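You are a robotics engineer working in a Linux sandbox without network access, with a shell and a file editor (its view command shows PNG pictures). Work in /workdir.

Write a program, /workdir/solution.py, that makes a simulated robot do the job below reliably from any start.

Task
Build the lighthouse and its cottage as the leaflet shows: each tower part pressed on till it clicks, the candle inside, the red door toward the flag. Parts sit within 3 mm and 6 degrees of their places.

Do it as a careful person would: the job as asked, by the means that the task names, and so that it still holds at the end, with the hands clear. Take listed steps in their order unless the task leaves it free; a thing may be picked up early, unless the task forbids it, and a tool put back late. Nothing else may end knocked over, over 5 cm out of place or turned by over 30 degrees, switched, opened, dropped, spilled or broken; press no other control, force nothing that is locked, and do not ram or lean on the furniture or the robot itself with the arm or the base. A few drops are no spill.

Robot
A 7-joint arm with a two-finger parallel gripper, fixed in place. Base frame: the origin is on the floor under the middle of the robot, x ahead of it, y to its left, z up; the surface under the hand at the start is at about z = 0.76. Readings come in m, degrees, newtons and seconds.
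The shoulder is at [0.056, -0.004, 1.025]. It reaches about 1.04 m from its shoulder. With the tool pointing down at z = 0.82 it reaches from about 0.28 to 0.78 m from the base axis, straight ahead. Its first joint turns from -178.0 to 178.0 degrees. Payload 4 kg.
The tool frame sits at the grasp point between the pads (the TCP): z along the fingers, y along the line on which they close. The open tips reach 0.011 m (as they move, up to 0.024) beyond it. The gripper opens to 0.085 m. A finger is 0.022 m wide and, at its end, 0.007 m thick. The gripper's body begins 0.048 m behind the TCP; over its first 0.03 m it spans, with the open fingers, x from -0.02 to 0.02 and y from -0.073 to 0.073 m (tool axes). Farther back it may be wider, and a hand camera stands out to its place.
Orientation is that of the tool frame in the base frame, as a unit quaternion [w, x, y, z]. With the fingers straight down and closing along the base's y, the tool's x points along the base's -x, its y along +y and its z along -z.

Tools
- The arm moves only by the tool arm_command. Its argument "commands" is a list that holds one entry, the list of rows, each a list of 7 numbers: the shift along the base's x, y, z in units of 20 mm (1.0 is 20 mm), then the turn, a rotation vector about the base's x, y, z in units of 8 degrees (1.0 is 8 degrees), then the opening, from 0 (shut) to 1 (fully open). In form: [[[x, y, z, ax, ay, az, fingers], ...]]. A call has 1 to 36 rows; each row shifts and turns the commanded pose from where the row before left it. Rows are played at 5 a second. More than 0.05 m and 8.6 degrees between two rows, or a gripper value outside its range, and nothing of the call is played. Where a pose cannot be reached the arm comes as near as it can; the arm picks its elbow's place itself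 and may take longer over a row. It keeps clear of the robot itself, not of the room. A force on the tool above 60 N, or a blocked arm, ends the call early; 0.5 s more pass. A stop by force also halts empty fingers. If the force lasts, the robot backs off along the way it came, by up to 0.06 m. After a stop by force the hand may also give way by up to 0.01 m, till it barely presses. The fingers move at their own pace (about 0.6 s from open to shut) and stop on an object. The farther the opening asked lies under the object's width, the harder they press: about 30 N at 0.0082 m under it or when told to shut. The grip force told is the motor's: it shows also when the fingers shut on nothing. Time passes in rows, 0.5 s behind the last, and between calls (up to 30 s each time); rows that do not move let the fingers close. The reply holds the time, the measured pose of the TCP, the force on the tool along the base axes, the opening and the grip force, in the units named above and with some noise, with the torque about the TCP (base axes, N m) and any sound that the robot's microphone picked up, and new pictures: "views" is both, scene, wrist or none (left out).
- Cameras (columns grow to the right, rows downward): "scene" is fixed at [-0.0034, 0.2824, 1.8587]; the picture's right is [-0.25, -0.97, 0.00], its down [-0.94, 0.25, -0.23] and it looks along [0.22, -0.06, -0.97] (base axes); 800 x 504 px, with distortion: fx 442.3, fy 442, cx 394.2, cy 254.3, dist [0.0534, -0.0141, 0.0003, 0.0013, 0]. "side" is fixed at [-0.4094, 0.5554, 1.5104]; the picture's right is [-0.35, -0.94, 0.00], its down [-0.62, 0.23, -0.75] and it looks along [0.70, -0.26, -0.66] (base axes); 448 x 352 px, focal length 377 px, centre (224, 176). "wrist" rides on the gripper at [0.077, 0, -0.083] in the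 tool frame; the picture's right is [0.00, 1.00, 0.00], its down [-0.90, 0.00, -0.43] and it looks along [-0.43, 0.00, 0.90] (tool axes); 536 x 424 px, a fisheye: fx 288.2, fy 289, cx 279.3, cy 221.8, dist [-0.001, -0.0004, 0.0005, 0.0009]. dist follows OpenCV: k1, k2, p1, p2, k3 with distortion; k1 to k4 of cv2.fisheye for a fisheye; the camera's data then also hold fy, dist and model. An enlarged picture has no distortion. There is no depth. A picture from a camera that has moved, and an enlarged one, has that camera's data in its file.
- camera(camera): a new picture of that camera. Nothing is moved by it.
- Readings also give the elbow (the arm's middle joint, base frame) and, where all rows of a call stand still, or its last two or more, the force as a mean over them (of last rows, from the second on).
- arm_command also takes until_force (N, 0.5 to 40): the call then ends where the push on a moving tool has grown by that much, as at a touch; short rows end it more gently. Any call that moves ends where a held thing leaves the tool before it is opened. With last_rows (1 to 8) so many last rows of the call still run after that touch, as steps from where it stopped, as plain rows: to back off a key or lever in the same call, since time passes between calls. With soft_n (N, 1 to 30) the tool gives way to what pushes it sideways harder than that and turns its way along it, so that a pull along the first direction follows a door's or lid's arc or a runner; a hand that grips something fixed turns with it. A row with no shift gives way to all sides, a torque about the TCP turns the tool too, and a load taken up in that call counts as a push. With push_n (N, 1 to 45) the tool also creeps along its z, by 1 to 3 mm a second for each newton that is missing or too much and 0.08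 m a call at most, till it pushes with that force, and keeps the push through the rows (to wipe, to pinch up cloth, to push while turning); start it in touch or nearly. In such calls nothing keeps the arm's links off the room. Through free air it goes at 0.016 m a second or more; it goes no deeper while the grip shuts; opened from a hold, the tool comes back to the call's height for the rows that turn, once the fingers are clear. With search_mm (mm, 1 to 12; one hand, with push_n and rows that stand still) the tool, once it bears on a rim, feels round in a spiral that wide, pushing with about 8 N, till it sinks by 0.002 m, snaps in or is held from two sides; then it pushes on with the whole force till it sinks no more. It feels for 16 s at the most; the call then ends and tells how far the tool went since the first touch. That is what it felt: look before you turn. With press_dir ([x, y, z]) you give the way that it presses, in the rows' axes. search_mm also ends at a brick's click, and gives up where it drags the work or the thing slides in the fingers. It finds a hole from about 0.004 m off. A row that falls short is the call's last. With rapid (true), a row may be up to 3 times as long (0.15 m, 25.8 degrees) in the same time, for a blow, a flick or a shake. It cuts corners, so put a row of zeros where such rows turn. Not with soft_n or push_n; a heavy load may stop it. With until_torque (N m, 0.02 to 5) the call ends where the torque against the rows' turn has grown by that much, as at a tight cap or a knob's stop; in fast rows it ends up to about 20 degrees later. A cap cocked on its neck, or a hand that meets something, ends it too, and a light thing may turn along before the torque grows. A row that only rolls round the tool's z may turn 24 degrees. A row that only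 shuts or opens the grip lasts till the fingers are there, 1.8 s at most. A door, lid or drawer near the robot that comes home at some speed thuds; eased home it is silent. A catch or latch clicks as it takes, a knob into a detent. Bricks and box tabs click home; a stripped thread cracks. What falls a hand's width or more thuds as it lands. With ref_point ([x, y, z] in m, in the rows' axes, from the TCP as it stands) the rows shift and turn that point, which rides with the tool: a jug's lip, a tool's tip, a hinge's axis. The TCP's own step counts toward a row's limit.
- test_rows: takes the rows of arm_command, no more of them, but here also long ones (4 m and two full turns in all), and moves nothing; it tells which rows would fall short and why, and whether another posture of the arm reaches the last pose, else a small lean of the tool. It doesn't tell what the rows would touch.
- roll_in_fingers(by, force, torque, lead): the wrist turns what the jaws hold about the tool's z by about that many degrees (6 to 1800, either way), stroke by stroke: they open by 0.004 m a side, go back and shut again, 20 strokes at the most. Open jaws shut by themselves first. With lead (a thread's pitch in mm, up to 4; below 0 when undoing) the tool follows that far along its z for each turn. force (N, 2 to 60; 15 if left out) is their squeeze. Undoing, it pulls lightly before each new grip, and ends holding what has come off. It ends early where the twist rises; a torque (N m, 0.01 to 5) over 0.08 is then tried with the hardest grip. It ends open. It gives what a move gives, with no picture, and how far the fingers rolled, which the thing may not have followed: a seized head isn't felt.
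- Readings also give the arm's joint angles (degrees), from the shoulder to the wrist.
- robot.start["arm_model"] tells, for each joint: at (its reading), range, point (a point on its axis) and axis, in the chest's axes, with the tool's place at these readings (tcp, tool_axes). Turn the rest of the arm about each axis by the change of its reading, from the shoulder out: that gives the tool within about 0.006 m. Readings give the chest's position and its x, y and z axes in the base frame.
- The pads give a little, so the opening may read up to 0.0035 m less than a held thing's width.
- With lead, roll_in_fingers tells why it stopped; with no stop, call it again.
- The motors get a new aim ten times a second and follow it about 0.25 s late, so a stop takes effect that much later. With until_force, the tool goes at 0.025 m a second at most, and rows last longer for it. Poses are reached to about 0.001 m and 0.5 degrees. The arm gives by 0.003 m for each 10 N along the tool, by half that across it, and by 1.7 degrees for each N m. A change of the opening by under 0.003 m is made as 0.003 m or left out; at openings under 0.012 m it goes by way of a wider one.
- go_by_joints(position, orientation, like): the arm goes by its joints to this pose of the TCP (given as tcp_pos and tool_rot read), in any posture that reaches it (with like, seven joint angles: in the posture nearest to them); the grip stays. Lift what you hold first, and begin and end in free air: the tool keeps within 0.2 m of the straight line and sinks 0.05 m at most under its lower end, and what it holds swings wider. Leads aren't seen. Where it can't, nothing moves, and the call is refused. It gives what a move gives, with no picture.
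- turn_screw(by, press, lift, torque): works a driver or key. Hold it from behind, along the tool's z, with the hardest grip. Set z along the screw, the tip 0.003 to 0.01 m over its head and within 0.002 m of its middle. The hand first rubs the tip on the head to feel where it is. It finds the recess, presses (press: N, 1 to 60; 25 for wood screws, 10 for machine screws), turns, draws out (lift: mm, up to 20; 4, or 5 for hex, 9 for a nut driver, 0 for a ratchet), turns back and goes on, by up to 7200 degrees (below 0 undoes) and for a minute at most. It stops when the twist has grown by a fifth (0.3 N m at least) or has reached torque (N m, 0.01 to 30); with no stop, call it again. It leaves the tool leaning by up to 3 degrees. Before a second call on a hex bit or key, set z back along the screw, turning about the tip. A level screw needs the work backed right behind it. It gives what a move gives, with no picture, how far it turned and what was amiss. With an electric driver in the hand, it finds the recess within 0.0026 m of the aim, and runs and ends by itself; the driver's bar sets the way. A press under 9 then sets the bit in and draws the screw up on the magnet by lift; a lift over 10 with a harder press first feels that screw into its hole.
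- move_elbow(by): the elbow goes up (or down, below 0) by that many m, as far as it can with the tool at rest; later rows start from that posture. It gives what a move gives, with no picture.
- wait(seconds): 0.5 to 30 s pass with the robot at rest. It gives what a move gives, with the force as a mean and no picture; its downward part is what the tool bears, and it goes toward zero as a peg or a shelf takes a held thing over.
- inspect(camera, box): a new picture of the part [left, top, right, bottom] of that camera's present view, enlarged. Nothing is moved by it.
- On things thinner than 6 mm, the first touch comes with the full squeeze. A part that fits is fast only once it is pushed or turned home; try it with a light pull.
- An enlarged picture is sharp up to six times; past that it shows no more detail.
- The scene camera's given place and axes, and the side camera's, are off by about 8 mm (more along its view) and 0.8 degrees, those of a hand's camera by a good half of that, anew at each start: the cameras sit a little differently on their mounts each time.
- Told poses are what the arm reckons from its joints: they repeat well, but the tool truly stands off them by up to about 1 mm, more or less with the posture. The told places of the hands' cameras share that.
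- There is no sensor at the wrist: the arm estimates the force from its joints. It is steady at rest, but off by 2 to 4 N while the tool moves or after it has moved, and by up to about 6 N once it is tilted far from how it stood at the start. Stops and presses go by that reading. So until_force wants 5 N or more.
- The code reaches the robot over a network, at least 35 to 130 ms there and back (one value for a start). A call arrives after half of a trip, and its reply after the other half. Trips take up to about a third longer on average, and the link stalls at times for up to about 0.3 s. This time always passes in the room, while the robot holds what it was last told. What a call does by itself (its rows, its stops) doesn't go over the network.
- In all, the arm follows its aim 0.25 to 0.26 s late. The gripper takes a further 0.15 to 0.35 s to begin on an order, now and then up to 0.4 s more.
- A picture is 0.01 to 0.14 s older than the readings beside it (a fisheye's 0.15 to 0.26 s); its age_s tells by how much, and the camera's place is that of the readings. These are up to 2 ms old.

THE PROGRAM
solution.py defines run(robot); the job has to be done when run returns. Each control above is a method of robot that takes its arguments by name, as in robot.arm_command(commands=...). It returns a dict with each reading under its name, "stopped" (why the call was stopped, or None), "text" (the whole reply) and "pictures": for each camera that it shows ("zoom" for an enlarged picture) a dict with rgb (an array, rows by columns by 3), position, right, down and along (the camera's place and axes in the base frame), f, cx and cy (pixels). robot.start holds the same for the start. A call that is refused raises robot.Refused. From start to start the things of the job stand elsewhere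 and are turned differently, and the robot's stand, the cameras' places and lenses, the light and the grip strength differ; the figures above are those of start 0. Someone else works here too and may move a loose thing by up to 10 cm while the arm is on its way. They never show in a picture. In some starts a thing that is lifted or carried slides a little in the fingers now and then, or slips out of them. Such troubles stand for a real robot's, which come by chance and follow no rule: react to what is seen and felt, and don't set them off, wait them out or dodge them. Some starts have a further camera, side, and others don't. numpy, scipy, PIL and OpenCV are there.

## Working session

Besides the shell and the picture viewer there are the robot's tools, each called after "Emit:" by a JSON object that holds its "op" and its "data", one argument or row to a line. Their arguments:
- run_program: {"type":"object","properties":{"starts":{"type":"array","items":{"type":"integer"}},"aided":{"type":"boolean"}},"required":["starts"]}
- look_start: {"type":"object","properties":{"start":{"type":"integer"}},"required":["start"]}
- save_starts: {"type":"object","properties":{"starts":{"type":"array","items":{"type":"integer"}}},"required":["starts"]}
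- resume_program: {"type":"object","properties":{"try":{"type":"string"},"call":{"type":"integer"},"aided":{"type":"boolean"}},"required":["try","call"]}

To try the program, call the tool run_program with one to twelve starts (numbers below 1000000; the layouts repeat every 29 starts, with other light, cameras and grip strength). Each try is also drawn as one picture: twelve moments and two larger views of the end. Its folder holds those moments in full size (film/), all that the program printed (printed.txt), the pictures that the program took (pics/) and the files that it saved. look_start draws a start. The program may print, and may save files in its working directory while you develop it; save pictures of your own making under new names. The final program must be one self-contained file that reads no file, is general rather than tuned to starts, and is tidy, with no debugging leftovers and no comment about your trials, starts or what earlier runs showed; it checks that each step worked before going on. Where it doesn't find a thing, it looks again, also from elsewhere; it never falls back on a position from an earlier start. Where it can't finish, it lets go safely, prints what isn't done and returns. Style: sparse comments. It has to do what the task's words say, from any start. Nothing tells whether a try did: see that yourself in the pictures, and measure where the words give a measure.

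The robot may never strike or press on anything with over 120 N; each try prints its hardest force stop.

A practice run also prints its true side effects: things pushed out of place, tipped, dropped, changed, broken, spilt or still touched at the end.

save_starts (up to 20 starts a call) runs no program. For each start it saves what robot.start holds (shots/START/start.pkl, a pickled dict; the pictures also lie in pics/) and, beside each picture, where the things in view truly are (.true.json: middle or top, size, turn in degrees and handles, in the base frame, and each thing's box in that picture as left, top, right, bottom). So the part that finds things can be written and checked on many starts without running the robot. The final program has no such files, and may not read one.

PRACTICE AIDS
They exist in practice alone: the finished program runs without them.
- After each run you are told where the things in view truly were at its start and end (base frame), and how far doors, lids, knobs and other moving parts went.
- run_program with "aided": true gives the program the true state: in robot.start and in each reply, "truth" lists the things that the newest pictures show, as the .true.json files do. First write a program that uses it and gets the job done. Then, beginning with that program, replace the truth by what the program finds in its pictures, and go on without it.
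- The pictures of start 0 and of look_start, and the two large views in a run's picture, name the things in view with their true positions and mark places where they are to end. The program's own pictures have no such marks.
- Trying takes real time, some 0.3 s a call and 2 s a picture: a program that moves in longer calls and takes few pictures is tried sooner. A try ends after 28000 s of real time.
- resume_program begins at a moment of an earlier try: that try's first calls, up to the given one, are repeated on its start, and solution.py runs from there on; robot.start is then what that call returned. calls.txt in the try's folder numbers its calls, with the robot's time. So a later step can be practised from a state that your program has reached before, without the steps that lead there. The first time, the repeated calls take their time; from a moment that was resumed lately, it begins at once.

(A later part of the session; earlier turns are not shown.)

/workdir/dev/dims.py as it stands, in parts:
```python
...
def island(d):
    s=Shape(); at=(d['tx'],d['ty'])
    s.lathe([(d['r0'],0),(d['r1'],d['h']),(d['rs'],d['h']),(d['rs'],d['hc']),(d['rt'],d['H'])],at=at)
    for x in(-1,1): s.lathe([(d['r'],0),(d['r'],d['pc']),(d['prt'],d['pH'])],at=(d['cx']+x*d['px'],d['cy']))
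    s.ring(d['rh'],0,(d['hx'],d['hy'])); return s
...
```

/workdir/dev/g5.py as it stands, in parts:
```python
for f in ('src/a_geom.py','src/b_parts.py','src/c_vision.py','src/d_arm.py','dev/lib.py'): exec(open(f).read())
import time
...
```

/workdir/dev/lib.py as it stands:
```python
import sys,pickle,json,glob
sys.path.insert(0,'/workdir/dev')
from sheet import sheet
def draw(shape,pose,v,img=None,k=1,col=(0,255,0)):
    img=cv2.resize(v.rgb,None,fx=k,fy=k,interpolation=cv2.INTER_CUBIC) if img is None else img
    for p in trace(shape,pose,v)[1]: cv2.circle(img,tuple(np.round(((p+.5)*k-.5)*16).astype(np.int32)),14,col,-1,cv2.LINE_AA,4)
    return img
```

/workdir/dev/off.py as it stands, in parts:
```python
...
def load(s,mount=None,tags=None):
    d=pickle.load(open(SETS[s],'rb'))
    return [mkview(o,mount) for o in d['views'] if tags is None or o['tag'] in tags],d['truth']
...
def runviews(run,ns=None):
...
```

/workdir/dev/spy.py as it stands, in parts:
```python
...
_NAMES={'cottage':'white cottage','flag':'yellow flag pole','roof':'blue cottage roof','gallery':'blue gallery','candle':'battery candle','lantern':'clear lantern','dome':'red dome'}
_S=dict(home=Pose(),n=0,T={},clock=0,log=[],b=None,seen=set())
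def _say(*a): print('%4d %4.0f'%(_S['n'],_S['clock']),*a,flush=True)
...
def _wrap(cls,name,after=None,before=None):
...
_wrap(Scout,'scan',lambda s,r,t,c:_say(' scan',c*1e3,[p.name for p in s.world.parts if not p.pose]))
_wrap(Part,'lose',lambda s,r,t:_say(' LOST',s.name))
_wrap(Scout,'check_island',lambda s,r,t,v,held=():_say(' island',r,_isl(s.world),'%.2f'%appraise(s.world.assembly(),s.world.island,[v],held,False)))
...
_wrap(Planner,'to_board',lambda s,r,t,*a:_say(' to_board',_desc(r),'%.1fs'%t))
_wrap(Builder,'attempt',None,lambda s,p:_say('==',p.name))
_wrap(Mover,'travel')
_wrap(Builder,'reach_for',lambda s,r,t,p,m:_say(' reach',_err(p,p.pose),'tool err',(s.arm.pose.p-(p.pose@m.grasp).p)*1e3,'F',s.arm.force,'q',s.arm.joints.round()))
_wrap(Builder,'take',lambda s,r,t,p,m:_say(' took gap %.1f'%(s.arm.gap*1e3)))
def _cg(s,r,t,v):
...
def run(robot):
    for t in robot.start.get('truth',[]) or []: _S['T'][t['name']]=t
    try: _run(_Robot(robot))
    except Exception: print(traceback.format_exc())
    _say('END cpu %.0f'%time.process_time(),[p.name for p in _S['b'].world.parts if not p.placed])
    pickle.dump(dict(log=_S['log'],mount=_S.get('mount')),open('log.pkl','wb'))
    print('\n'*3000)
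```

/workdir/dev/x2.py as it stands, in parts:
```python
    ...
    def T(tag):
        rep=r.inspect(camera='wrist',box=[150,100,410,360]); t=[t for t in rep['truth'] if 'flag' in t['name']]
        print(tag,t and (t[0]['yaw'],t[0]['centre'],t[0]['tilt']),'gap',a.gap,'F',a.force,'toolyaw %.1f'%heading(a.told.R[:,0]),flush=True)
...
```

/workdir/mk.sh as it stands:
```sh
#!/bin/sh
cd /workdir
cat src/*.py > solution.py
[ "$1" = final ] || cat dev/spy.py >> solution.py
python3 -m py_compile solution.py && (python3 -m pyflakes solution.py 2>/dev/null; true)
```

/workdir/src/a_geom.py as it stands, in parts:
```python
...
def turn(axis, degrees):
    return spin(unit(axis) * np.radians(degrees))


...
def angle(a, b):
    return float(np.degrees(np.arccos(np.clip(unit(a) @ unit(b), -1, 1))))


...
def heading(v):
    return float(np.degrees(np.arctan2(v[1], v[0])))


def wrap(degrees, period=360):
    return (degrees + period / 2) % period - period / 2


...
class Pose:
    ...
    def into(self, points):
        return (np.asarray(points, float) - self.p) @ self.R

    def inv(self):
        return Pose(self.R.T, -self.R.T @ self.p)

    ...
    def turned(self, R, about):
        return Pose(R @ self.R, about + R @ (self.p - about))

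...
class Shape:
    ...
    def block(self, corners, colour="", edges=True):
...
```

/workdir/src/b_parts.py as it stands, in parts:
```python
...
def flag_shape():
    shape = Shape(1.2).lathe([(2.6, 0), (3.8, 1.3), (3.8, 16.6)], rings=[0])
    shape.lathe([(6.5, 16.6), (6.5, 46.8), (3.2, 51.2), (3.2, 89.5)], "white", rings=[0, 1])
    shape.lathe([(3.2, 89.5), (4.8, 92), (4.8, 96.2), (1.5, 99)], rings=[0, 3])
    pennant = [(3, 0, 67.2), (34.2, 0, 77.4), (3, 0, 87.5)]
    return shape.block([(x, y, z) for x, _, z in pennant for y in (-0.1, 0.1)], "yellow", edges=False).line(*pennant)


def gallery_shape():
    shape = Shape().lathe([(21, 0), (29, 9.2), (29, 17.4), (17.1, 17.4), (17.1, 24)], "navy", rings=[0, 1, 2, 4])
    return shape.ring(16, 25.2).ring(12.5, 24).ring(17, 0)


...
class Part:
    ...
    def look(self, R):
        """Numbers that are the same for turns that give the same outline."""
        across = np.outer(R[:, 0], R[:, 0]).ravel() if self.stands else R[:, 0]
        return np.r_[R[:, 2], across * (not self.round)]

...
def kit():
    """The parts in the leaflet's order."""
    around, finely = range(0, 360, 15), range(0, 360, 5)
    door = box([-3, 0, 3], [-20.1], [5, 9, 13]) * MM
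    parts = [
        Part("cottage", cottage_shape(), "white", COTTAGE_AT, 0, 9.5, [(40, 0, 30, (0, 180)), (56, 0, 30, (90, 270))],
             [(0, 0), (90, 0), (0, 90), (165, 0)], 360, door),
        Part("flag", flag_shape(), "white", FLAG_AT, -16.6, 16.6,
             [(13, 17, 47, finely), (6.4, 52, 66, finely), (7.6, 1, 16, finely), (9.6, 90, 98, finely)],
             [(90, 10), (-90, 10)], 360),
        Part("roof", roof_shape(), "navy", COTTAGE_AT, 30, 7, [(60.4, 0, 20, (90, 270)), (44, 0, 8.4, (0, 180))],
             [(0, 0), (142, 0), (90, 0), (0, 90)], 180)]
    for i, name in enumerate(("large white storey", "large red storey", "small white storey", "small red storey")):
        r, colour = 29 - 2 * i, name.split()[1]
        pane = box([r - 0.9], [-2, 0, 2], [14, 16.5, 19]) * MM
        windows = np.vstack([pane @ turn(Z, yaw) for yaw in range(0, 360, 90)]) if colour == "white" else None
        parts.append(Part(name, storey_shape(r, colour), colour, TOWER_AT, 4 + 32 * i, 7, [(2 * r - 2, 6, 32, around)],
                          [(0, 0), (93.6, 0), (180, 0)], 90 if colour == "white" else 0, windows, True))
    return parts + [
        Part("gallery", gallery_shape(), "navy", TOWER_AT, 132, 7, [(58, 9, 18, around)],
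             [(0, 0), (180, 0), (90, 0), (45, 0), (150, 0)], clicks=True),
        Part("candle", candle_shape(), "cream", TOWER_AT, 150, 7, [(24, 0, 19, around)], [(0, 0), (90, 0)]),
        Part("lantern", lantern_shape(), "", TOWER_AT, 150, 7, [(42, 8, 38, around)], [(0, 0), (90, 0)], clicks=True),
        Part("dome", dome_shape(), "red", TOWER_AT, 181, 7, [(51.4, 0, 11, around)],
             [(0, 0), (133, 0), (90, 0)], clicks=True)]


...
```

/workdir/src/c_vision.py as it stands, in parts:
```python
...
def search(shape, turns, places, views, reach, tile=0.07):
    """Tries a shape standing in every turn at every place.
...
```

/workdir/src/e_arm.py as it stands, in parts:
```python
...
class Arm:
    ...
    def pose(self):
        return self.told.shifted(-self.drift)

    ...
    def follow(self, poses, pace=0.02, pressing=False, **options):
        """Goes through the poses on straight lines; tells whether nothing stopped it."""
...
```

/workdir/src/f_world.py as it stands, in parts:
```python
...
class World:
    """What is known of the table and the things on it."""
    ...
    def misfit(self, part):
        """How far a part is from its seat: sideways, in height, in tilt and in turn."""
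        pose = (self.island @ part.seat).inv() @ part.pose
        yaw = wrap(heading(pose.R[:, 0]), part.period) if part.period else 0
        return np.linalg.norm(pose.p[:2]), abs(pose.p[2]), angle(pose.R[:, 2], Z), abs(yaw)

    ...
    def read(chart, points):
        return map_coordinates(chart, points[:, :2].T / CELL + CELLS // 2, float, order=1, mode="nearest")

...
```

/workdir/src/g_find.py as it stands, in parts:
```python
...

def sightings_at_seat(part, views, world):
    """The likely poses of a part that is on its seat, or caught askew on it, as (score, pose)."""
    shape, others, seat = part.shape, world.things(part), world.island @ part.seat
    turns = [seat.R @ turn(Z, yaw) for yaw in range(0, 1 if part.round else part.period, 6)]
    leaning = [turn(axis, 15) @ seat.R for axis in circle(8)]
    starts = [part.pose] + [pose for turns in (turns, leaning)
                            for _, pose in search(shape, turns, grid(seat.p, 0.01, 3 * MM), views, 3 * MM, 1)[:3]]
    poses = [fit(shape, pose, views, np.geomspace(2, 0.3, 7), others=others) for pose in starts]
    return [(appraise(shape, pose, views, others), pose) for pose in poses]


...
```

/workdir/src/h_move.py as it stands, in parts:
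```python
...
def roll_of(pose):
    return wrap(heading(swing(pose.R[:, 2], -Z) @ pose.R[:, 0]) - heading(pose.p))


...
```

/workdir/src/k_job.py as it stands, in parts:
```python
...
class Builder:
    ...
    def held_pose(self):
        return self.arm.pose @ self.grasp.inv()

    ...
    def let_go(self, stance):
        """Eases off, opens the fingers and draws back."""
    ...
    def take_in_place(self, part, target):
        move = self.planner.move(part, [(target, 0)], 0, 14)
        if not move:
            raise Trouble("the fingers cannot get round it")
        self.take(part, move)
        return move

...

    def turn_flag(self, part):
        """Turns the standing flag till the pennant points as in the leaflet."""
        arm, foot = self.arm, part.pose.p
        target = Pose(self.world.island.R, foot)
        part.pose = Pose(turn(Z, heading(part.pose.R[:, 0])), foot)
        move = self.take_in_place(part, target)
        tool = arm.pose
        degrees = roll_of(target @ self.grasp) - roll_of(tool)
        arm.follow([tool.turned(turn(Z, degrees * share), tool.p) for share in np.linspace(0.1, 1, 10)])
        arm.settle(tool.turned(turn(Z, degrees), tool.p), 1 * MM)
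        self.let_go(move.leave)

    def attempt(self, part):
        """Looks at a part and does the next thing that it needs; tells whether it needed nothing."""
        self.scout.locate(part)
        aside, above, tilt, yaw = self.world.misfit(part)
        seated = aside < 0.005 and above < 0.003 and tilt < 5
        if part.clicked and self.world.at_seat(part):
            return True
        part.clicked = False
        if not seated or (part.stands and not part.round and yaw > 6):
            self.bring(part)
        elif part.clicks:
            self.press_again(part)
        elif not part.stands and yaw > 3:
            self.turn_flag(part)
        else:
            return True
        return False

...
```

View /workdir/pics/a.png

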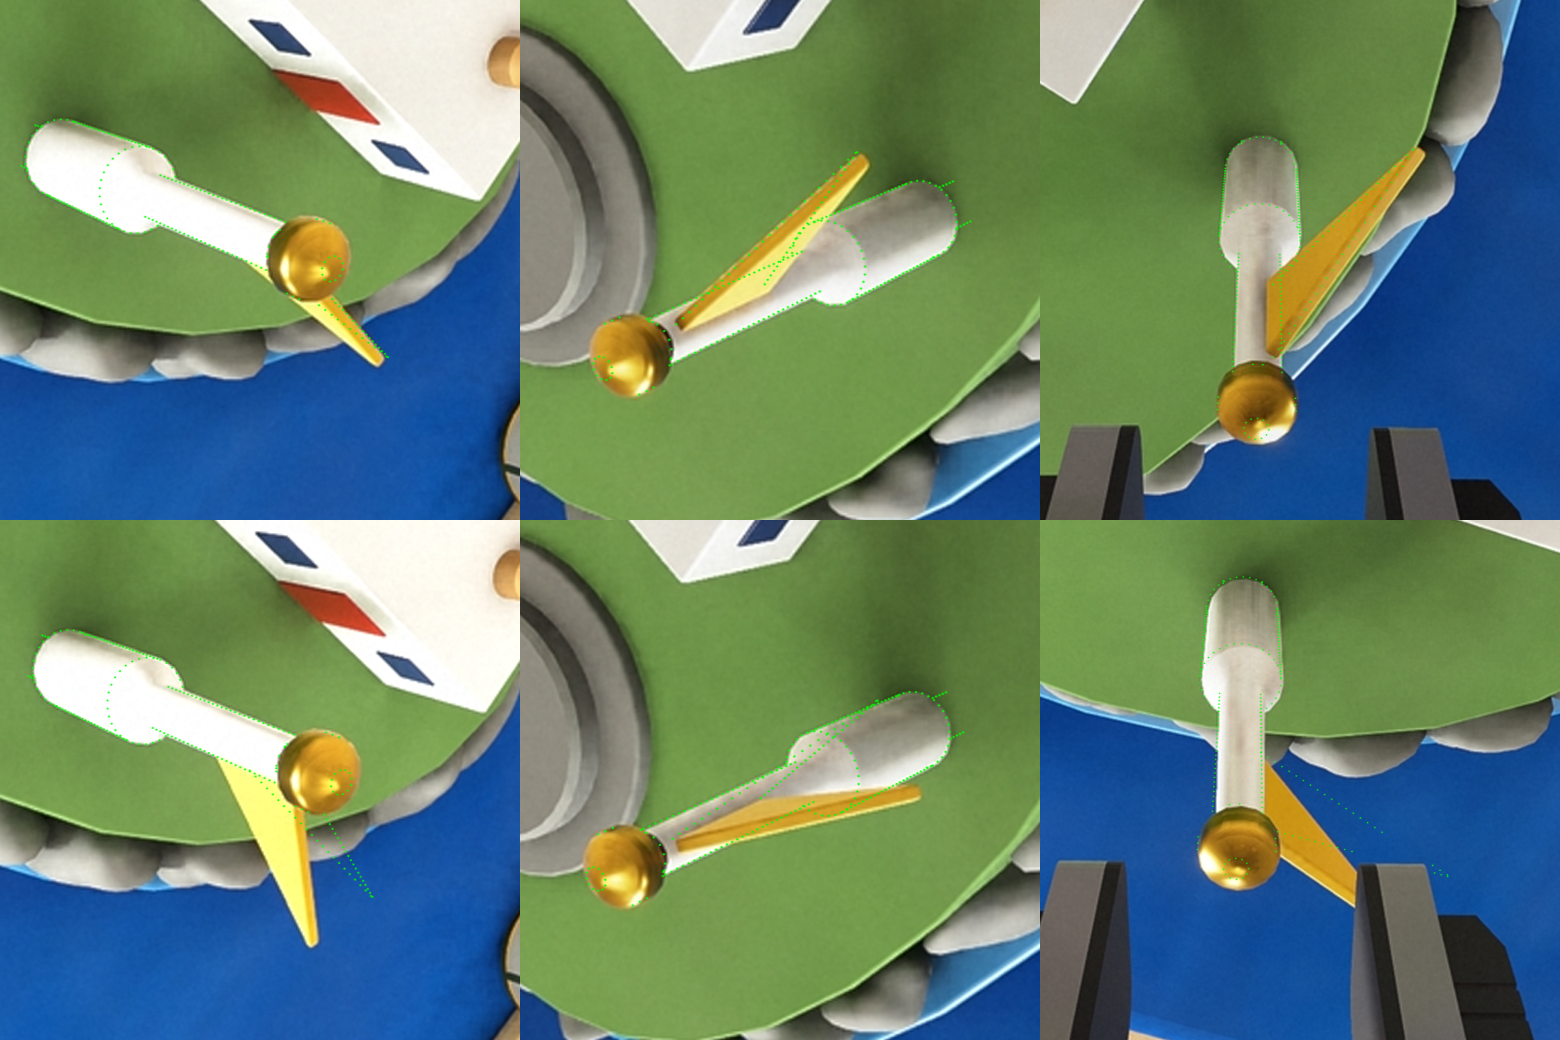

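```bash
cd /workdir && cat > dev/ed.py <<'EOF'
def sub(f,a,b,n=1):
    s=open('/workdir/'+f).read(); assert a in s,(f,a); open('/workdir/'+f,'w').write(s.replace(a,b,n))
def between(f,a,b,new):
    s=open('/workdir/'+f).read(); i=s.index(a); j=s.index(b,i) if b else len(s); open('/workdir/'+f,'w').write(s[:i]+new+s[j:])
EOF
python3 - <<'EOF'
exec(open('/workdir/dev/ed.py').read())
between('src/b_parts.py','    pennant = [','\n\ndef gallery','''    pennant = [(3, 67.2), (34.2, 77.4), (3, 87.5)]
    return shape.block([(x, y, z) for x, z in pennant for y in (-1, 1)], "yellow")
''')
sub('src/b_parts.py','(9.6, 90, 98, finely)','(9.6, 90, 98, pennant_in_view)')
sub('src/b_parts.py','    door = box','    pennant_in_view = [yaw for yaw in finely if abs(wrap(yaw, 180)) <= 40]\n    door = box')
sub('src/g_find.py','def sightings_at_seat(part, views, world):','def sightings_at_seat(part, guess, views, world):')
sub('src/g_find.py','starts = [part.pose] + [pose for turns in (turns, leaning)\n                            for _','starts = [guess] + [pose for turns in (turns, leaning)\n                        for _')
sub('src/j_scout.py','sightings_at_seat(part, views','sightings_at_seat(part, part.pose, views')
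between('src/k_job.py','    def turn_flag(','    def attempt(','''    def turn_flag(self, part):
        """Turns the standing flag till the pennant points as in the leaflet. It may spin as the fingers shut."""
        arm, world = self.arm, self.world
        target = Pose(world.island.R, part.pose.p)
        part.pose = Pose(turn(Z, heading(part.pose.R[:, 0])), part.pose.p)
        move = self.take_in_place(part, target)
        for _ in range(3):
            tool, guess = arm.pose, self.held_pose()
            view = arm.look(guess(Z * 0.065), 0.05)
            score, seen = max(sightings_at_seat(part, guess, [view], world), key=lambda f: f[0])
            if score > 0.25:
                self.grasp = Pose(turn(Z, heading(seen.R[:, 0])), guess.p).inv() @ tool
            planned = roll_of(move.leave.tool) - roll_of(tool)
            degrees = planned + wrap(heading(target.R[:, 0]) - heading(self.held_pose().R[:, 0]) - planned)
            if abs(degrees) < 1:
                break
            arm.follow([tool.turned(turn(Z, degrees * share), guess.p) for share in np.linspace(0.2, 1, 5)])
        self.let_go(move.leave)

''')
EOF
cat > dev/g9.py <<'EOF'
exec(open('/workdir/dev/off.py').read())
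for run,groups in (('014_start6',[(129,132),(148,151),(168,171),(186,189),(135,),(154,),(174,),(192,)]),('014_start0',None)):
    L=pickle.load(open(f'runs/{run}/log.pkl','rb'))['log']
    if not groups:
        c=[o['n'] for o in L if 105<o['n']<292 and 'confirm' in o['who']]; groups=list(zip(c[::2],c[1::2]))[:6]+[(o['n'],) for o in L if 105<o['n']<292 and 'reach_for' in o['who']][:6]
    for ns in groups:
        vs=list(runviews(run,ns).values()); t=vs[0].T['yellow flag pole']; w=World(); f=w.parts[1]
        c=vs[0].T['rocky island']; w.island=Pose(turn(Z,c['yaw']),[c['centre'][0],c['centre'][1],.7905])
        t0=time.time(); s,p=max(sightings_at_seat(f,w.island@f.seat,vs,w),key=lambda f:f[0]); print(ns,'%.2f'%s,'%.1f'%(heading(p.R[:,0])-t['yaw']),'tilt %.1f'%angle(p.R[:,2],Z),(p.p-w.island(f.seat.p))*1e3,'%.1fs'%(time.time()-t0))
EOF
OMP_NUM_THREADS=1 python3 dev/g9.py
```

```text
(129, 132) 0.51 -0.5 tilt 0.1 [-1.26 -1.75  0.23] 0.6s
(148, 151) 0.53 -0.8 tilt 0.2 [-1.8  -0.97 -1.38] 0.5s
(168, 171) 0.57 -0.3 tilt 0.1 [-1.25 -1.07 -0.25] 0.5s
(186, 189) 0.53 -0.3 tilt 0.0 [-1.08 -1.53 -0.01] 0.5s
(135,) 0.51 -0.2 tilt 0.1 [-1.49 -2.   -0.73] 0.3s
(154,) 0.50 -0.3 tilt 0.1 [-1.6  -1.97 -1.21] 0.3s
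(174,) 0.53 -1.0 tilt 1.0 [-0.45 -1.93  0.97] 0.3s
(192,) 0.52 -0.3 tilt 0.4 [-0.92 -1.99  0.87] 0.3s
(107, 110) 0.50 -0.2 tilt 0.2 [ 0.63 -1.31 -0.62] 0.5s
(128, 131) 0.46 -0.0 tilt 0.1 [ 0.45  0.25 -2.17] 0.5s
(149, 152) 0.51 -0.2 tilt 0.2 [ 0.89 -1.42 -0.25] 0.5s
(171, 174) 0.53 0.2 tilt 0.2 [ 0.88 -1.27 -0.37] 0.5s
(191, 195) 0.50 -0.0 tilt 0.2 [ 0.81 -0.96 -0.68] 0.5s
(213, 217) 0.50 0.1 tilt 0.3 [ 0.66 -1.21 -0.38] 0.5s
(113,) 0.39 0.2 tilt 0.4 [ 1.08 -1.18  1.34] 0.3s
(134,) 0.38 -0.7 tilt 0.2 [ 0.2  -1.13 -1.19] 0.3s
(155,) 0.35 -0.2 tilt 0.1 [ 0.73 -0.9  -1.21] 0.3s
(178,) 0.50 -0.5 tilt 0.9 [ 0.73 -1.2   1.36] 0.3s
(199,) 0.45 0.3 tilt 0.2 [ 0.36 -1.18  0.48] 0.3s
(220,) 0.42 0.1 tilt 0.1 [ 0.17 -1.11 -1.17] 0.3s
```

```bash
cd /workdir && python3 - <<'EOF'
exec(open('/workdir/dev/ed.py').read())
sub('src/f_world.py','return np.linalg.norm(pose.p[:2]), abs(pose.p[2]), angle','return np.linalg.norm(pose.p[:2]), pose.p[2], angle')
sub('dev/spy.py',"_wrap(Part,'lose',lambda s,r,t:_say(' LOST',s.name))","_wrap(Part,'lose',lambda s,r,t:traceback.extract_stack()[-3].name=='take' or _say(' LOST',s.name))")
sub('dev/spy.py',"_wrap(Builder,'attempt',None,lambda s,p:_say('==',p.name))","_wrap(Builder,'attempt',None,lambda s,p:_say('==',p.name))\n_wrap(Builder,'turn_flag',lambda s,r,t,p:_say(' turned flag'))\n_wrap(Builder,'press_again',lambda s,r,t,p:_say(' PRESSED AGAIN'))\n_wrap(Builder,'restage',lambda s,r,t,p,m:_say(' RESTAGED',p.name))")
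sub('dev/spy.py',"    pickle.dump(dict(log","""    T=_S['T']; i=T.get('rocky island')
    if i:
        I=Pose(turn(Z,i['yaw']),[*i['centre'][:2],.79]); out=[]
        for p in _S['b'].world.parts:
            t=T.get(_NAMES.get(p.name,p.name)); d=(I.into(t['centre'])-p.seat(p.shape.middle))*1e3; y=wrap(t['yaw']-i['yaw'],p.period) if p.period else 0
            out.append('%s %.0f/%.0f/%d/%.0f'%(''.join(w[0] for w in p.name.split()) if ' ' in p.name else p.name[:3],np.hypot(*d[:2]),d[2],t['tilt'],y))
        _say('FINAL',' '.join(out))
    pickle.dump(dict(log""")
EOF
cat > dev/sum.py <<'EOF'
import sys,glob,re
for r in sorted(glob.glob(f'/workdir/runs/{sys.argv[1]}*'),key=lambda r:(r.split('_')[0],int(r.split('start')[1]))):
    L=[l for l in open(r+'/printed.txt').read().split('\n') if l.strip()]
    print('##',r.split('/')[-1])
    for l in L:
        show=re.search('TROUBLE|LOST|RESTAGED|AGAIN|END|FINAL|Stopped|Error|REFUSED|slid False|island False|pop|thud|stop: [^N]|scan|push .* True|push (28|34|40)|gauge False|missing \\[.[^]]|boards [^2]|holder False|NONE|press False',l)
        m=re.search(r'grasp change \[(.*?)\] \[(.*?)\] (\S+)',l)
        if m and (max(abs(float(x)) for x in m[1].split())>2.5 or max(abs(float(x)) for x in m[2].split())>3 or float(m[3])<.3): show=True
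        m=re.search(r'confirm .* True d\[(.*?)\] .*yaw \S+ (?:\(old\) )?(\S+)',l)
        if m and (max(abs(float(x)) for x in m[1].split())>3.5 or float(m[2])<.35): show=True
        if show: print(re.sub(' +',' ',l)[:int(sys.argv[2]) if len(sys.argv)>2 else 135])
EOF
./mk.sh
```

```text
(no output)
```

Emit:
{"op": "run_program", "data": {
  "starts": [1,2,3,4,5,9,10,19],
  "aided": true
}}

```text
start 1: the program ran to its end; ended at 993 s after 637 calls; force stops 0; side effects: none; picture: runs/016_start1/film.png
truly, at the start (base frame, m): rocky island middle [0.479, 0.396, 0.78], turned -37.0 degrees; battery candle middle [0.66, 0.108, 0.785], turned 155.0 degrees; white cottage middle [0.689, 0.198, 0.787], turned -149.0 degrees; blue cottage roof middle [0.724, 0.036, 0.782], turned 50.0 degrees; yellow flag pole middle [0.791, 0.105, 0.77], turned 72.0 degrees; large white storey middle [0.351, 0.623, 0.788], turned -43.0 degrees; large red storey middle [0.198, 0.643, 0.788], turned 170.0 degrees; small white storey middle [0.161, 0.722, 0.788], turned -149.0 degrees; small red storey middle [0.298, 0.467, 0.787], turned -80.0 degrees; blue gallery middle [0.175, 0.529, 0.779], turned -133.0 degrees; clear lantern middle [0.717, 0.287, 0.788], turned 13.0 degrees; red dome middle [0.587, 0.12, 0.788], turned -135.0 degrees; tower board middle [0.255, 0.631, 0.764], turned -43.0 degrees
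truly, at the end (base frame, m): rocky island middle [0.479, 0.396, 0.78], turned -37.0 degrees; battery candle middle [0.66, 0.108, 0.785], turned 155.0 degrees; white cottage middle [0.521, 0.371, 0.808], turned -37.0 degrees; blue cottage roof middle [0.521, 0.371, 0.833], turned 143.0 degrees; yellow flag pole middle [0.475, 0.337, 0.822], turned -37.0 degrees; large white storey middle [0.447, 0.435, 0.813], turned -38.0 degrees; large red storey middle [0.447, 0.435, 0.845], turned 130.0 degrees; small white storey middle [0.447, 0.435, 0.878], turned 140.0 degrees; small red storey middle [0.447, 0.435, 0.91], turned -175.0 degrees; blue gallery middle [0.175, 0.528, 0.779], turned -133.0 degrees; clear lantern middle [0.717, 0.287, 0.788], turned 13.0 degrees; red dome middle [0.587, 0.12, 0.788], turned -135.0 degrees; lighthouse leaflet middle [0.664, 0.566, 0.893], turned -45.0 degrees; tower board middle [0.255, 0.631, 0.764], turned -43.0 degrees; cottage board middle [0.691, 0.175, 0.775], turned -45.0 degrees; striped menu card middle [0.38, 0.813, 0.802], turned -10.0 degrees

start 2: the program ran to its end; ended at 1000 s after 626 calls; force stops 0; side effects: none; picture: runs/016_start2/film.png
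truly, at the start (base frame, m): rocky island middle [0.373, 0.472, 0.78], turned -45.0 degrees; battery candle middle [0.425, 0.252, 0.785], turned -173.0 degrees; white cottage middle [0.556, 0.271, 0.787], turned 146.0 degrees; blue cottage roof middle [0.64, 0.078, 0.779], turned 42.0 degrees; yellow flag pole middle [0.663, 0.16, 0.773], turned -138.0 degrees; large white storey middle [0.229, 0.631, 0.788], turned -50.0 degrees; large red storey middle [0.167, 0.532, 0.788], turned -135.0 degrees; small white storey middle [0.101, 0.723, 0.788], turned -102.0 degrees; small red storey middle [0.095, 0.591, 0.788], turned -149.0 degrees; blue gallery middle [0.135, 0.65, 0.781], turned -50.0 degrees; clear lantern middle [0.562, 0.372, 0.788], turned -72.0 degrees; red dome middle [0.666, 0.236, 0.788], turned -53.0 degrees; cottage board middle [0.578, 0.221, 0.775], turned -47.0 degrees; lighthouse leaflet middle [0.558, 0.601, 0.893], turned -45.0 degrees
truly, at the end (base frame, m): rocky island middle [0.374, 0.473, 0.78], turned -45.0 degrees; battery candle middle [0.348, 0.514, 0.957], turned -146.0 degrees; white cottage middle [0.413, 0.443, 0.808], turned -45.0 degrees; blue cottage roof middle [0.413, 0.443, 0.833], turned 136.0 degrees; yellow flag pole middle [0.362, 0.414, 0.822], turned -47.0 degrees; large white storey middle [0.348, 0.515, 0.813], turned -47.0 degrees; large red storey middle [0.348, 0.515, 0.845], turned -150.0 degrees; small white storey middle [0.348, 0.514, 0.877], turned -137.0 degrees; small red storey middle [0.348, 0.514, 0.91], turned -164.0 degrees; blue gallery middle [0.348, 0.514, 0.935], turned -67.0 degrees; clear lantern middle [0.348, 0.514, 0.959], turned -42.0 degrees; red dome middle [0.348, 0.514, 0.989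], turned 45.0 degrees; lighthouse leaflet middle [0.558, 0.601, 0.893], turned -45.0 degrees; cottage board middle [0.578, 0.221, 0.775], turned -47.0 degrees; tower board middle [0.135, 0.65, 0.764], turned -50.0 degrees

start 3: the program ran to its end; ended at 296 s after 163 calls; force stops 0; side effects: none; picture: runs/016_start3/film.png
truly, at the start (base frame, m): rocky island middle [0.484, 0.365, 0.78], turned 48.0 degrees; battery candle middle [0.72, 0.292, 0.785], turned -4.0 degrees; white cottage middle [0.75, 0.169, 0.787], turned -10.0 degrees; blue cottage roof middle [0.716, 0.009, 0.782], turned 163.0 degrees; yellow flag pole middle [0.84, 0.027, 0.764], turned 174.0 degrees; large white storey middle [0.34, 0.561, 0.788], turned -102.0 degrees; large red storey middle [0.185, 0.524, 0.788], turned -112.0 degrees; small white storey middle [0.365, 0.46, 0.786], turned -131.0 degrees; small red storey middle [0.113, 0.57, 0.786], turned 151.0 degrees; blue gallery middle [0.266, 0.643, 0.781], turned -13.0 degrees; clear lantern middle [0.534, 0.147, 0.784], turned -12.0 degrees; red dome middle [0.662, 0.248, 0.788], turned 56.0 degrees; cottage board middle [0.726, 0.14, 0.775], turned -45.0 degrees
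truly, at the end (base frame, m): rocky island middle [0.484, 0.365, 0.78], turned 48.0 degrees; battery candle middle [0.72, 0.292, 0.785], turned -4.0 degrees; white cottage middle [0.512, 0.406, 0.808], turned 48.0 degrees; blue cottage roof middle [0.716, 0.009, 0.782], turned 163.0 degrees; yellow flag pole middle [0.845, 0.026, 0.77], turned 174.0 degrees; large white storey middle [0.34, 0.561, 0.788], turned -102.0 degrees; large red storey middle [0.185, 0.524, 0.788], turned -112.0 degrees; small white storey middle [0.365, 0.46, 0.786], turned -131.0 degrees; small red storey middle [0.113, 0.57, 0.786], turned 151.0 degrees; blue gallery middle [0.266, 0.643, 0.781], turned -13.0 degrees; clear lantern middle [0.534, 0.147, 0.784], turned -12.0 degrees; red dome middle [0.662, 0.248, 0.788], turned 56.0 degrees; cottage board middle [0.726, 0.14, 0.775], turned -45.0 degrees; striped menu card middle [0.977, 0.194, 0.799], turned -76.0 degrees; side plate middle [1.004, -0.183, 0.77], turned -45.0 degrees; wrapped lifebuoy biscuit middle [1.083, 0.112, 0.831], turned -74.0 degrees

start 4: the program ran to its end; ended at 945 s after 571 calls; force stops 0; side effects: none; picture: runs/016_start4/film.png
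truly, at the start (base frame, m): rocky island middle [0.468, 0.393, 0.78], turned -23.0 degrees; battery candle middle [0.647, 0.203, 0.785], turned 131.0 degrees; white cottage middle [0.774, 0.145, 0.787], turned 75.0 degrees; blue cottage roof middle [0.693, 0.043, 0.782], turned -88.0 degrees; yellow flag pole middle [0.615, 0.17, 0.773], turned -149.0 degrees; large white storey middle [0.328, 0.567, 0.788], turned 77.0 degrees; large red storey middle [0.074, 0.64, 0.786], turned 87.0 degrees; small white storey middle [0.207, 0.751, 0.788], turned -131.0 degrees; small red storey middle [0.242, 0.464, 0.788], turned 7.0 degrees; blue gallery middle [0.246, 0.626, 0.781], turned -47.0 degrees; clear lantern middle [0.7, 0.24, 0.788], turned 52.0 degrees; red dome middle [0.607, 0.074, 0.786], turned -143.0 degrees; tower board middle [0.246, 0.626, 0.764], turned -47.0 degrees
truly, at the end (base frame, m): rocky island middle [0.468, 0.392, 0.78], turned -23.0 degrees; battery candle middle [0.647, 0.203, 0.785], turned 131.0 degrees; white cottage middle [0.515, 0.379, 0.808], turned -23.0 degrees; blue cottage roof middle [0.515, 0.379, 0.833], turned -24.0 degrees; yellow flag pole middle [0.479, 0.333, 0.822], turned -23.0 degrees; large white storey middle [0.428, 0.422, 0.813], turned 70.0 degrees; large red storey middle [0.428, 0.422, 0.846], turned 135.0 degrees; small white storey middle [0.428, 0.422, 0.878], turned 156.0 degrees; small red storey middle [0.242, 0.464, 0.788], turned 7.0 degrees; blue gallery middle [0.246, 0.626, 0.781], turned -47.0 degrees; clear lantern middle [0.7, 0.24, 0.788], turned 52.0 degrees; red dome middle [0.607, 0.074, 0.786], turned -143.0 degrees; lighthouse leaflet middle [0.664, 0.565, 0.893], turned -45.0 degrees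; tower board middle [0.246, 0.626, 0.764], turned -47.0 degrees; striped menu card middle [0.38, 0.813, 0.802], turned -10.0 degrees; cottage board middle [0.707, 0.156, 0.775], turned -49.0 degrees

start 5: the program ran to its end; ended at 830 s after 544 calls; force stops 0; side effects: none; picture: runs/016_start5/film.png
truly, at the start (base frame, m): rocky island middle [0.422, 0.428, 0.78], turned -44.0 degrees; battery candle middle [0.6, 0.164, 0.785], turned -63.0 degrees; white cottage middle [0.703, 0.277, 0.787], turned -128.0 degrees; blue cottage roof middle [0.717, 0.111, 0.782], turned -49.0 degrees; yellow flag pole middle [0.689, 0.339, 0.772], turned 149.0 degrees; large white storey middle [0.181, 0.583, 0.788], turned 116.0 degrees; large red storey middle [0.129, 0.712, 0.788], turned 91.0 degrees; small white storey middle [0.088, 0.636, 0.788], turned 130.0 degrees; small red storey middle [0.3, 0.545, 0.786], turned 59.0 degrees; blue gallery middle [0.217, 0.667, 0.781], turned -44.0 degrees; clear lantern middle [0.594, 0.308, 0.788], turned -80.0 degrees; red dome middle [0.638, 0.047, 0.786], turned -40.0 degrees; tower board middle [0.217, 0.667, 0.764], turned -44.0 degrees
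truly, at the end (base frame, m): rocky island middle [0.421, 0.428, 0.78], turned -44.0 degrees; battery candle middle [0.395, 0.47, 0.957], turned -30.0 degrees; white cottage middle [0.461, 0.398, 0.808], turned -44.0 degrees; blue cottage roof middle [0.461, 0.398, 0.833], turned -44.0 degrees; yellow flag pole middle [0.41, 0.37, 0.822], turned -44.0 degrees; large white storey middle [0.395, 0.47, 0.813], turned 134.0 degrees; large red storey middle [0.395, 0.47, 0.845], turned 62.0 degrees; small white storey middle [0.395, 0.47, 0.877], turned 142.0 degrees; small red storey middle [0.395, 0.47, 0.909], turned 1.0 degrees; blue gallery middle [0.395, 0.47, 0.935], turned -71.0 degrees; clear lantern middle [0.395, 0.47, 0.959], turned -59.0 degrees; red dome middle [0.395, 0.47, 0.989], turned -34.0 degrees; lighthouse leaflet middle [0.629, 0.601, 0.893], turned -45.0 degrees; cottage board middle [0.67, 0.194, 0.775], turned -42.0 degrees; tower board middle [0.217, 0.667, 0.764], turned -44.0 degrees

start 9: the program ran to its end; ended at 1403 s after 883 calls; force stops 0; side effects: none; picture: runs/016_start9/film.png
truly, at the start (base frame, m): rocky island middle [0.505, 0.349, 0.78], turned 140.0 degrees; battery candle middle [0.606, 0.103, 0.785], turned -120.0 degrees; white cottage middle [0.769, 0.139, 0.787], turned 78.0 degrees; blue cottage roof middle [0.788, 0.013, 0.782], turned 170.0 degrees; yellow flag pole middle [0.891, 0.105, 0.764], turned 119.0 degrees; large white storey middle [0.414, 0.517, 0.787], turned -70.0 degrees; large red storey middle [0.128, 0.614, 0.788], turned 63.0 degrees; small white storey middle [0.233, 0.673, 0.788], turned -92.0 degrees; small red storey middle [0.163, 0.545, 0.788], turned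 -127.0 degrees; blue gallery middle [0.309, 0.579, 0.781], turned -170.0 degrees; clear lantern middle [0.72, 0.252, 0.788], turned -127.0 degrees; red dome middle [0.673, 0.094, 0.788], turned -45.0 degrees; cottage board middle [0.726, 0.14, 0.775], turned -45.0 degrees
truly, at the end (base frame, m): rocky island middle [0.505, 0.349, 0.78], turned 140.0 degrees; battery candle middle [0.533, 0.308, 0.957], turned -98.0 degrees; white cottage middle [0.463, 0.376, 0.808], turned 140.0 degrees; blue cottage roof middle [0.463, 0.375, 0.833], turned 140.0 degrees; yellow flag pole middle [0.512, 0.408, 0.822], turned 140.0 degrees; large white storey middle [0.534, 0.309, 0.813], turned -127.0 degrees; large red storey middle [0.533, 0.308, 0.845], turned 26.0 degrees; small white storey middle [0.533, 0.308, 0.877], turned -129.0 degrees; small red storey middle [0.533, 0.308, 0.91], turned -163.0 degrees; blue gallery middle [0.533, 0.308, 0.935], turned 169.0 degrees; clear lantern middle [0.533, 0.308, 0.959], turned -97.0 degrees; red dome middle [0.533, 0.308, 0.989], turned -22.0 degrees; lighthouse leaflet middle [0.7, 0.53, 0.893], turned -45.0 degrees; tower board middle [0.28, 0.585, 0.764], turned -45.0 degrees; cottage board middle [0.726, 0.14, 0.775], turned -45.0 degrees

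start 10: the program ran to its end; ended at 906 s after 561 calls; force stops 0; side effects: none; picture: runs/016_start10/film.png
truly, at the start (base frame, m): rocky island middle [0.526, 0.442, 0.78], turned -43.0 degrees; battery candle middle [0.74, 0.036, 0.785], turned 54.0 degrees; white cottage middle [0.781, 0.302, 0.787], turned 88.0 degrees; blue cottage roof middle [0.708, 0.21, 0.782], turned 87.0 degrees; yellow flag pole middle [0.86, 0.128, 0.766], turned -82.0 degrees; large white storey middle [0.382, 0.605, 0.788], turned 119.0 degrees; large red storey middle [0.347, 0.527, 0.785], turned -38.0 degrees; small white storey middle [0.227, 0.792, 0.788], turned 158.0 degrees; small red storey middle [0.292, 0.579, 0.788], turned -46.0 degrees; blue gallery middle [0.193, 0.639, 0.781], turned 160.0 degrees; clear lantern middle [0.644, 0.274, 0.788], turned 95.0 degrees; red dome middle [0.634, 0.116, 0.785], turned 6.0 degrees
truly, at the end (base frame, m): rocky island middle [0.525, 0.441, 0.78], turned -43.0 degrees; battery candle middle [0.74, 0.036, 0.785], turned 54.0 degrees; white cottage middle [0.565, 0.412, 0.808], turned -43.0 degrees; blue cottage roof middle [0.565, 0.412, 0.833], turned 137.0 degrees; yellow flag pole middle [0.515, 0.383, 0.822], turned -40.0 degrees; large white storey middle [0.498, 0.483, 0.813], turned 133.0 degrees; large red storey middle [0.498, 0.483, 0.846], turned -115.0 degrees; small white storey middle [0.498, 0.483, 0.878], turned 133.0 degrees; small red storey middle [0.292, 0.579, 0.788], turned -46.0 degrees; blue gallery middle [0.193, 0.639, 0.781], turned 160.0 degrees; clear lantern middle [0.708, 0.326, 0.788], turned 97.0 degrees; red dome middle [0.634, 0.116, 0.785], turned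 6.0 degrees; lighthouse leaflet middle [0.7, 0.601, 0.893], turned -45.0 degrees; tower board middle [0.282, 0.674, 0.764], turned -46.0 degrees; cottage board middle [0.726, 0.21, 0.775], turned -45.0 degrees; striped menu card middle [0.415, 0.848, 0.802], turned -10.0 degrees

start 19: the program ran to its end; ended at 873 s after 536 calls; force stops 0; side effects: none; picture: runs/016_start19/film.png
truly, at the start (base frame, m): rocky island middle [0.398, 0.391, 0.78], turned -46.0 degrees; battery candle middle [0.441, 0.236, 0.772], turned -136.0 degrees; white cottage middle [0.592, 0.27, 0.787], turned -54.0 degrees; blue cottage roof middle [0.69, 0.041, 0.78], turned 11.0 degrees; yellow flag pole middle [0.607, 0.07, 0.773], turned 5.0 degrees; large white storey middle [0.208, 0.58, 0.788], turned 51.0 degrees; large red storey middle [0.189, 0.466, 0.788], turned 97.0 degrees; small white storey middle [0.077, 0.724, 0.786], turned -121.0 degrees; small red storey middle [0.097, 0.515, 0.788], turned 109.0 degrees; blue gallery middle [0.077, 0.612, 0.781], turned -139.0 degrees; clear lantern middle [0.561, -0.024, 0.785], turned 137.0 degrees; red dome middle [0.475, 0.109, 0.788], turned -45.0 degrees; cottage board middle [0.581, 0.139, 0.775], turned -44.0 degrees
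truly, at the end (base frame, m): rocky island middle [0.397, 0.39, 0.78], turned -46.0 degrees; battery candle middle [0.441, 0.236, 0.772], turned -136.0 degrees; white cottage middle [0.436, 0.359, 0.808], turned -46.0 degrees; blue cottage roof middle [0.436, 0.358, 0.833], turned 134.0 degrees; yellow flag pole middle [0.385, 0.332, 0.822], turned -45.0 degrees; large white storey middle [0.372, 0.432, 0.813], turned 41.0 degrees; large red storey middle [0.372, 0.432, 0.846], turned 64.0 degrees; small white storey middle [0.372, 0.432, 0.878], turned -137.0 degrees; small red storey middle [0.097, 0.515, 0.788], turned 109.0 degrees; blue gallery middle [0.077, 0.612, 0.781], turned -139.0 degrees; clear lantern middle [0.561, -0.024, 0.785], turned 137.0 degrees; red dome middle [0.475, 0.109, 0.788], turned -45.0 degrees; lighthouse leaflet middle [0.558, 0.53, 0.893], turned -45.0 degrees; tower board middle [0.146, 0.587, 0.764], turned -47.0 degrees; striped menu card middle [0.274, 0.777, 0.802], turned -10.0 degrees; cottage board middle [0.581, 0.139, 0.775], turned -44.0 degrees
```

```bash
cd /workdir; python3 dev/sum.py 016 130 | awk '/^##/{n=0} n++<17'
```

```text
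## 016_start1
 75 133 to_seat NONE 0.1s
 90 152 TROUBLE in attempt : the fingers missed it
 96 160 to_seat NONE 0.0s
 115 188 RESTAGED flag
 381 581 stop: None heard: pop, pop F [0.7, 0.4, 2.6] gap 0.0445
 381 581 press False 2 [-0.1 -1.3 -0.1] 1.1
 401 611 push 28 False [-0.5 0.4 -0.7] F [-1.9 -1. 28.3]
 402 614 push 34 False [-0.5 0.3 -0.8] F [-3.5 -1. 34.9]
 403 616 push 40 False [-0.4 -0.2 -2.4] F [-1.4 -0.1 41.3]
 404 619 press False 3 [-1.6 -1.1 -0.4] 1.2
 407 623 PRESSED AGAIN
 421 645 stop: None heard: pop, snap F [-1.7, -3.0, 28.9] gap 0.0445
 421 645 push 28 False [0.5 1.5 0.1] F [-1.7 -3. 28.9]
 422 648 push 34 False [0.2 1.3 0. ] F [-0.8 -1.2 33.9]
 423 650 stop: None heard: pop F [1.6, 0.8, 1.9] gap 0.0445
 423 650 press False 3 [-0.6 -2.2 1.5] 29.0
## 016_start2
 83 157 to_seat NONE 1.2s
 94 174 TROUBLE in attempt : the fingers missed it
 100 184 to_seat NONE 1.4s
 113 208 TROUBLE in attempt : the fingers missed it
 119 216 to_seat NONE 1.2s
 130 233 TROUBLE in attempt : the fingers missed it
 136 243 to_seat NONE 1.1s
 149 263 TROUBLE in attempt : the fingers missed it
 155 272 to_seat NONE 0.9s
 162 283 stop: row 3: the held thing left the tool heard: None F [1.2, 2.9, 0.8] gap 0.0
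 165 288 TROUBLE in attempt : the fingers missed it
 520 837 grasp change [-0. 0.1 3.3] [ 0.2 -0.2 -0. ] 0.43 d[0.3 1. 0.5] tilt 0.1/0 yaw 30/-146.0
 626 1000 END cpu 87 []
 626 1000 FINAL cot 1/-0/0/0 fla 2/-1/0/-2 roo 1/0/0/1 lws 2/-1/0/-2 lrs 2/-1/0/0 sws 3/-1/0/-2 srs 3/0/0/0 gal 3/1/0/0 can 3/0/0/
## 016_start3
 73 134 to_seat NONE 0.1s
 73 134 to_board NONE 0.9s
 73 134 to_seat NONE 0.1s
 73 134 TROUBLE in attempt : the fingers cannot get round it
 79 146 to_seat NONE 0.1s
 90 163 stop: row 2: the held thing left the tool heard: None F [1.3, -0.7, 0.0] gap 0.0
 93 168 TROUBLE in attempt : the fingers missed it
 99 176 to_seat NONE 0.0s
 99 176 to_board NONE 0.3s
 99 176 to_seat NONE 0.2s
 99 176 TROUBLE in attempt : the fingers cannot get round it
 105 187 to_seat NONE 0.0s
 105 187 to_board NONE 0.3s
 105 187 to_seat NONE 0.2s
 105 187 TROUBLE in attempt : the fingers cannot get round it
 111 198 to_seat NONE 0.0s
## 016_start4
 72 141 to_seat NONE 1.0s
 92 170 RESTAGED flag
 322 519 stop: None heard: pop F [-0.6, 1.4, 3.6] gap 0.0483
 322 519 press False 2 [-0.5 -1.4 1.8] 0.8
 342 550 push 28 False [ 2.8 -0.1 1.4] F [-1.1 1.4 27.6]
 343 552 push 34 False [ 2.7 -0. 1.3] F [-0.6 1. 33.4]
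 344 555 push 40 False [ 2.6 -0.2 1.2] F [-0.6 1.5 40. ]
 345 557 press False 2 [ 2.8 -0.3 1.4] 47.6
 348 562 PRESSED AGAIN
 367 589 push 28 False [2.3 0.2 1.4] F [-2. 0.3 27.9]
 368 592 push 34 False [2.2 0.1 1.4] F [-1.8 1.2 34.7]
 369 594 push 40 False [2.2 0.2 1.3] F [-2.3 0.8 40.6]
 370 597 press False 2 [ 1.8 -0.2 1.6] 21.0
 373 601 PRESSED AGAIN
 388 626 push 28 False [3.4 0.5 2. ] F [-1.4 -0.3 28.7]
 389 629 push 34 False [3.3 0.5 2. ] F [-0.3 1.9 33.8]
## 016_start5
 76 136 to_seat NONE 0.1s
 97 165 RESTAGED flag
 130 215 stop: row 10: it sank and bears again, or is held from two sides heard: None F [2.6, -3.5, -1.3] gap 0.0128
 130 215 push 11 True [-3.1 1.3 5.4] F [ 2.6 -3.5 -1.3]
 130 215 slid False [-3.1 1.3 5.4] F [ 2.6 -3.5 -1.3]
 145 237 stop: row 10: it sank and bears again, or is held from two sides heard: None F [2.1, -3.0, 0.2] gap 0.0128
 145 237 push 11 True [-1.1 -0.2 0.1] F [ 2.1 -3. 0.2]
 199 319 grasp change [-0.6 -0.3 13.9] [ 1.3 -1.1 -0.1] 0.67 d[ 0. -0.3 -0. ] tilt 1.7/2 yaw 135/-45.0
 313 488 grasp change [0.5 0.3 4.5] [ 0.1 -0.2 0. ] 0.66 d[0.2 0.8 1. ] tilt 0.4/1 yaw 45/141.0
 477 729 stop: None heard: snap, pop, pop, pop F [1.8, -1.2, 19.0] gap 0.0409
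 478 732 push 28 False [-1.6 0.1 -6.8] F [ 3.2 0. 23.7]
 544 830 END cpu 68 []
 544 830 FINAL cot 2/-0/0/0 fla 1/-1/0/0 roo 2/0/0/0 lws 2/-1/0/-2 lrs 2/-1/0/0 sws 2/-1/0/6 srs 2/-1/0/0 gal 2/1/0/0 can 2/0/0/0 
## 016_start9
 79 144 to_seat NONE 0.1s
 90 161 TROUBLE in attempt : the fingers missed it
 96 169 to_seat NONE 0.0s
 117 203 RESTAGED flag
 415 664 stop: None heard: pop F [0.9, 2.4, 1.3] gap 0.0576
 415 664 press False 4 [-0.7 -2.5 0.1] 2.2
 436 696 push 28 False [-0.9 -0.3 -3.1] F [-0.2 0.9 26.6]
 437 698 push 34 False [ -0.7 -0.3 -23.2] F [ 0.3 1.2 24.6]
 438 701 push 40 False [ -1.2 -1. -32.8] F [ 0.3 1.9 38.6]
 439 703 stop: None heard: pop F [1.3, 2.1, 2.8] gap 0.0591
 439 703 press False 3 [ -1.4 -1.1 -32. ] 1.8
 442 708 PRESSED AGAIN
 448 715 LOST gallery
 467 741 push 28 False [ 0.2 -0.7 -2.2] F [-0.7 2.9 26.2]
 468 744 push 34 False [ 0.3 -0.6 -21.8] F [ 0.5 1.7 26.7]
 469 746 push 40 False [ -0.6 -0.7 -36.6] F [-0.8 0.4 39.3]
## 016_start10
 40 87 to_seat NONE 0.0s
 58 113 RESTAGED cottage
 64 122 LOST lantern
 299 478 stop: None heard: pop F [2.0, 0.7, 2.4] gap 0.048
 299 478 press False 2 [-0.8 -0. 0.3] 0.6
 317 506 push 28 False [2.2 2.2 0.7] F [ 1.9 0.3 27.7]
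 318 508 push 34 False [2. 2.2 0.6] F [ 2.6 0.5 33.3]
 319 511 push 40 False [ 2.1 1.9 -1.1] F [ 3.3 0.7 38.4]
 320 513 press False 2 [1.2 0.8 0.4] 14.4
 323 518 PRESSED AGAIN
 340 544 push 28 False [2.7 1.9 0.3] F [ 0.5 -1.9 27.9]
 341 546 push 34 False [2.6 1.9 0.1] F [ 1.9 0. 33.6]
 342 549 push 40 False [2.5 1.9 0. ] F [ 2. -1.3 39.6]
 343 551 press False 2 [1.6 1.5 0.3] 29.2
 346 555 PRESSED AGAIN
 363 579 push 28 False [ 3. 2.5 -0.3] F [-0.7 0.8 27.8]
## 016_start19
 278 447 stop: None heard: pop F [-0.5, -0.2, 2.1] gap 0.0484
 278 447 press False 2 [-0.4 0.1 0.5] 0.7
 298 476 push 28 False [-0.8 2.6 1.1] F [ 1.4 -3. 28.6]
 299 478 push 34 False [-0.8 2.8 -2.5] F [-1.5 -2.2 34.8]
 300 481 push 40 False [-1. 2.6 -2.7] F [-0.4 -1.2 40.1]
 301 484 stop: None heard: pop F [1.6, -0.5, 2.8] gap 0.0488
 301 484 press False 2 [-0.4 2.4 -2.4] 43.7
 304 488 PRESSED AGAIN
 320 511 push 28 False [-0.1 3.5 1.1] F [-0.8 -2. 27.9]
 321 514 push 34 False [-0.1 3.3 -0.2] F [-1.1 -2.6 33.3]
 322 516 push 40 False [-0.1 3.6 -2.9] F [ 0. -2.2 39.3]
 323 519 press False 2 [-0.4 2.5 -2.4] 73.7
 326 523 PRESSED AGAIN
 343 551 push 28 False [0.4 2.7 1.2] F [ 0.6 -0.6 27.7]
 344 553 push 34 False [-0. 2.4 -2.2] F [-0.4 -0.7 31.4]
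 345 556 push 40 False [ 0.3 2.4 -2.6] F [-0.2 -2.8 40.1]
```

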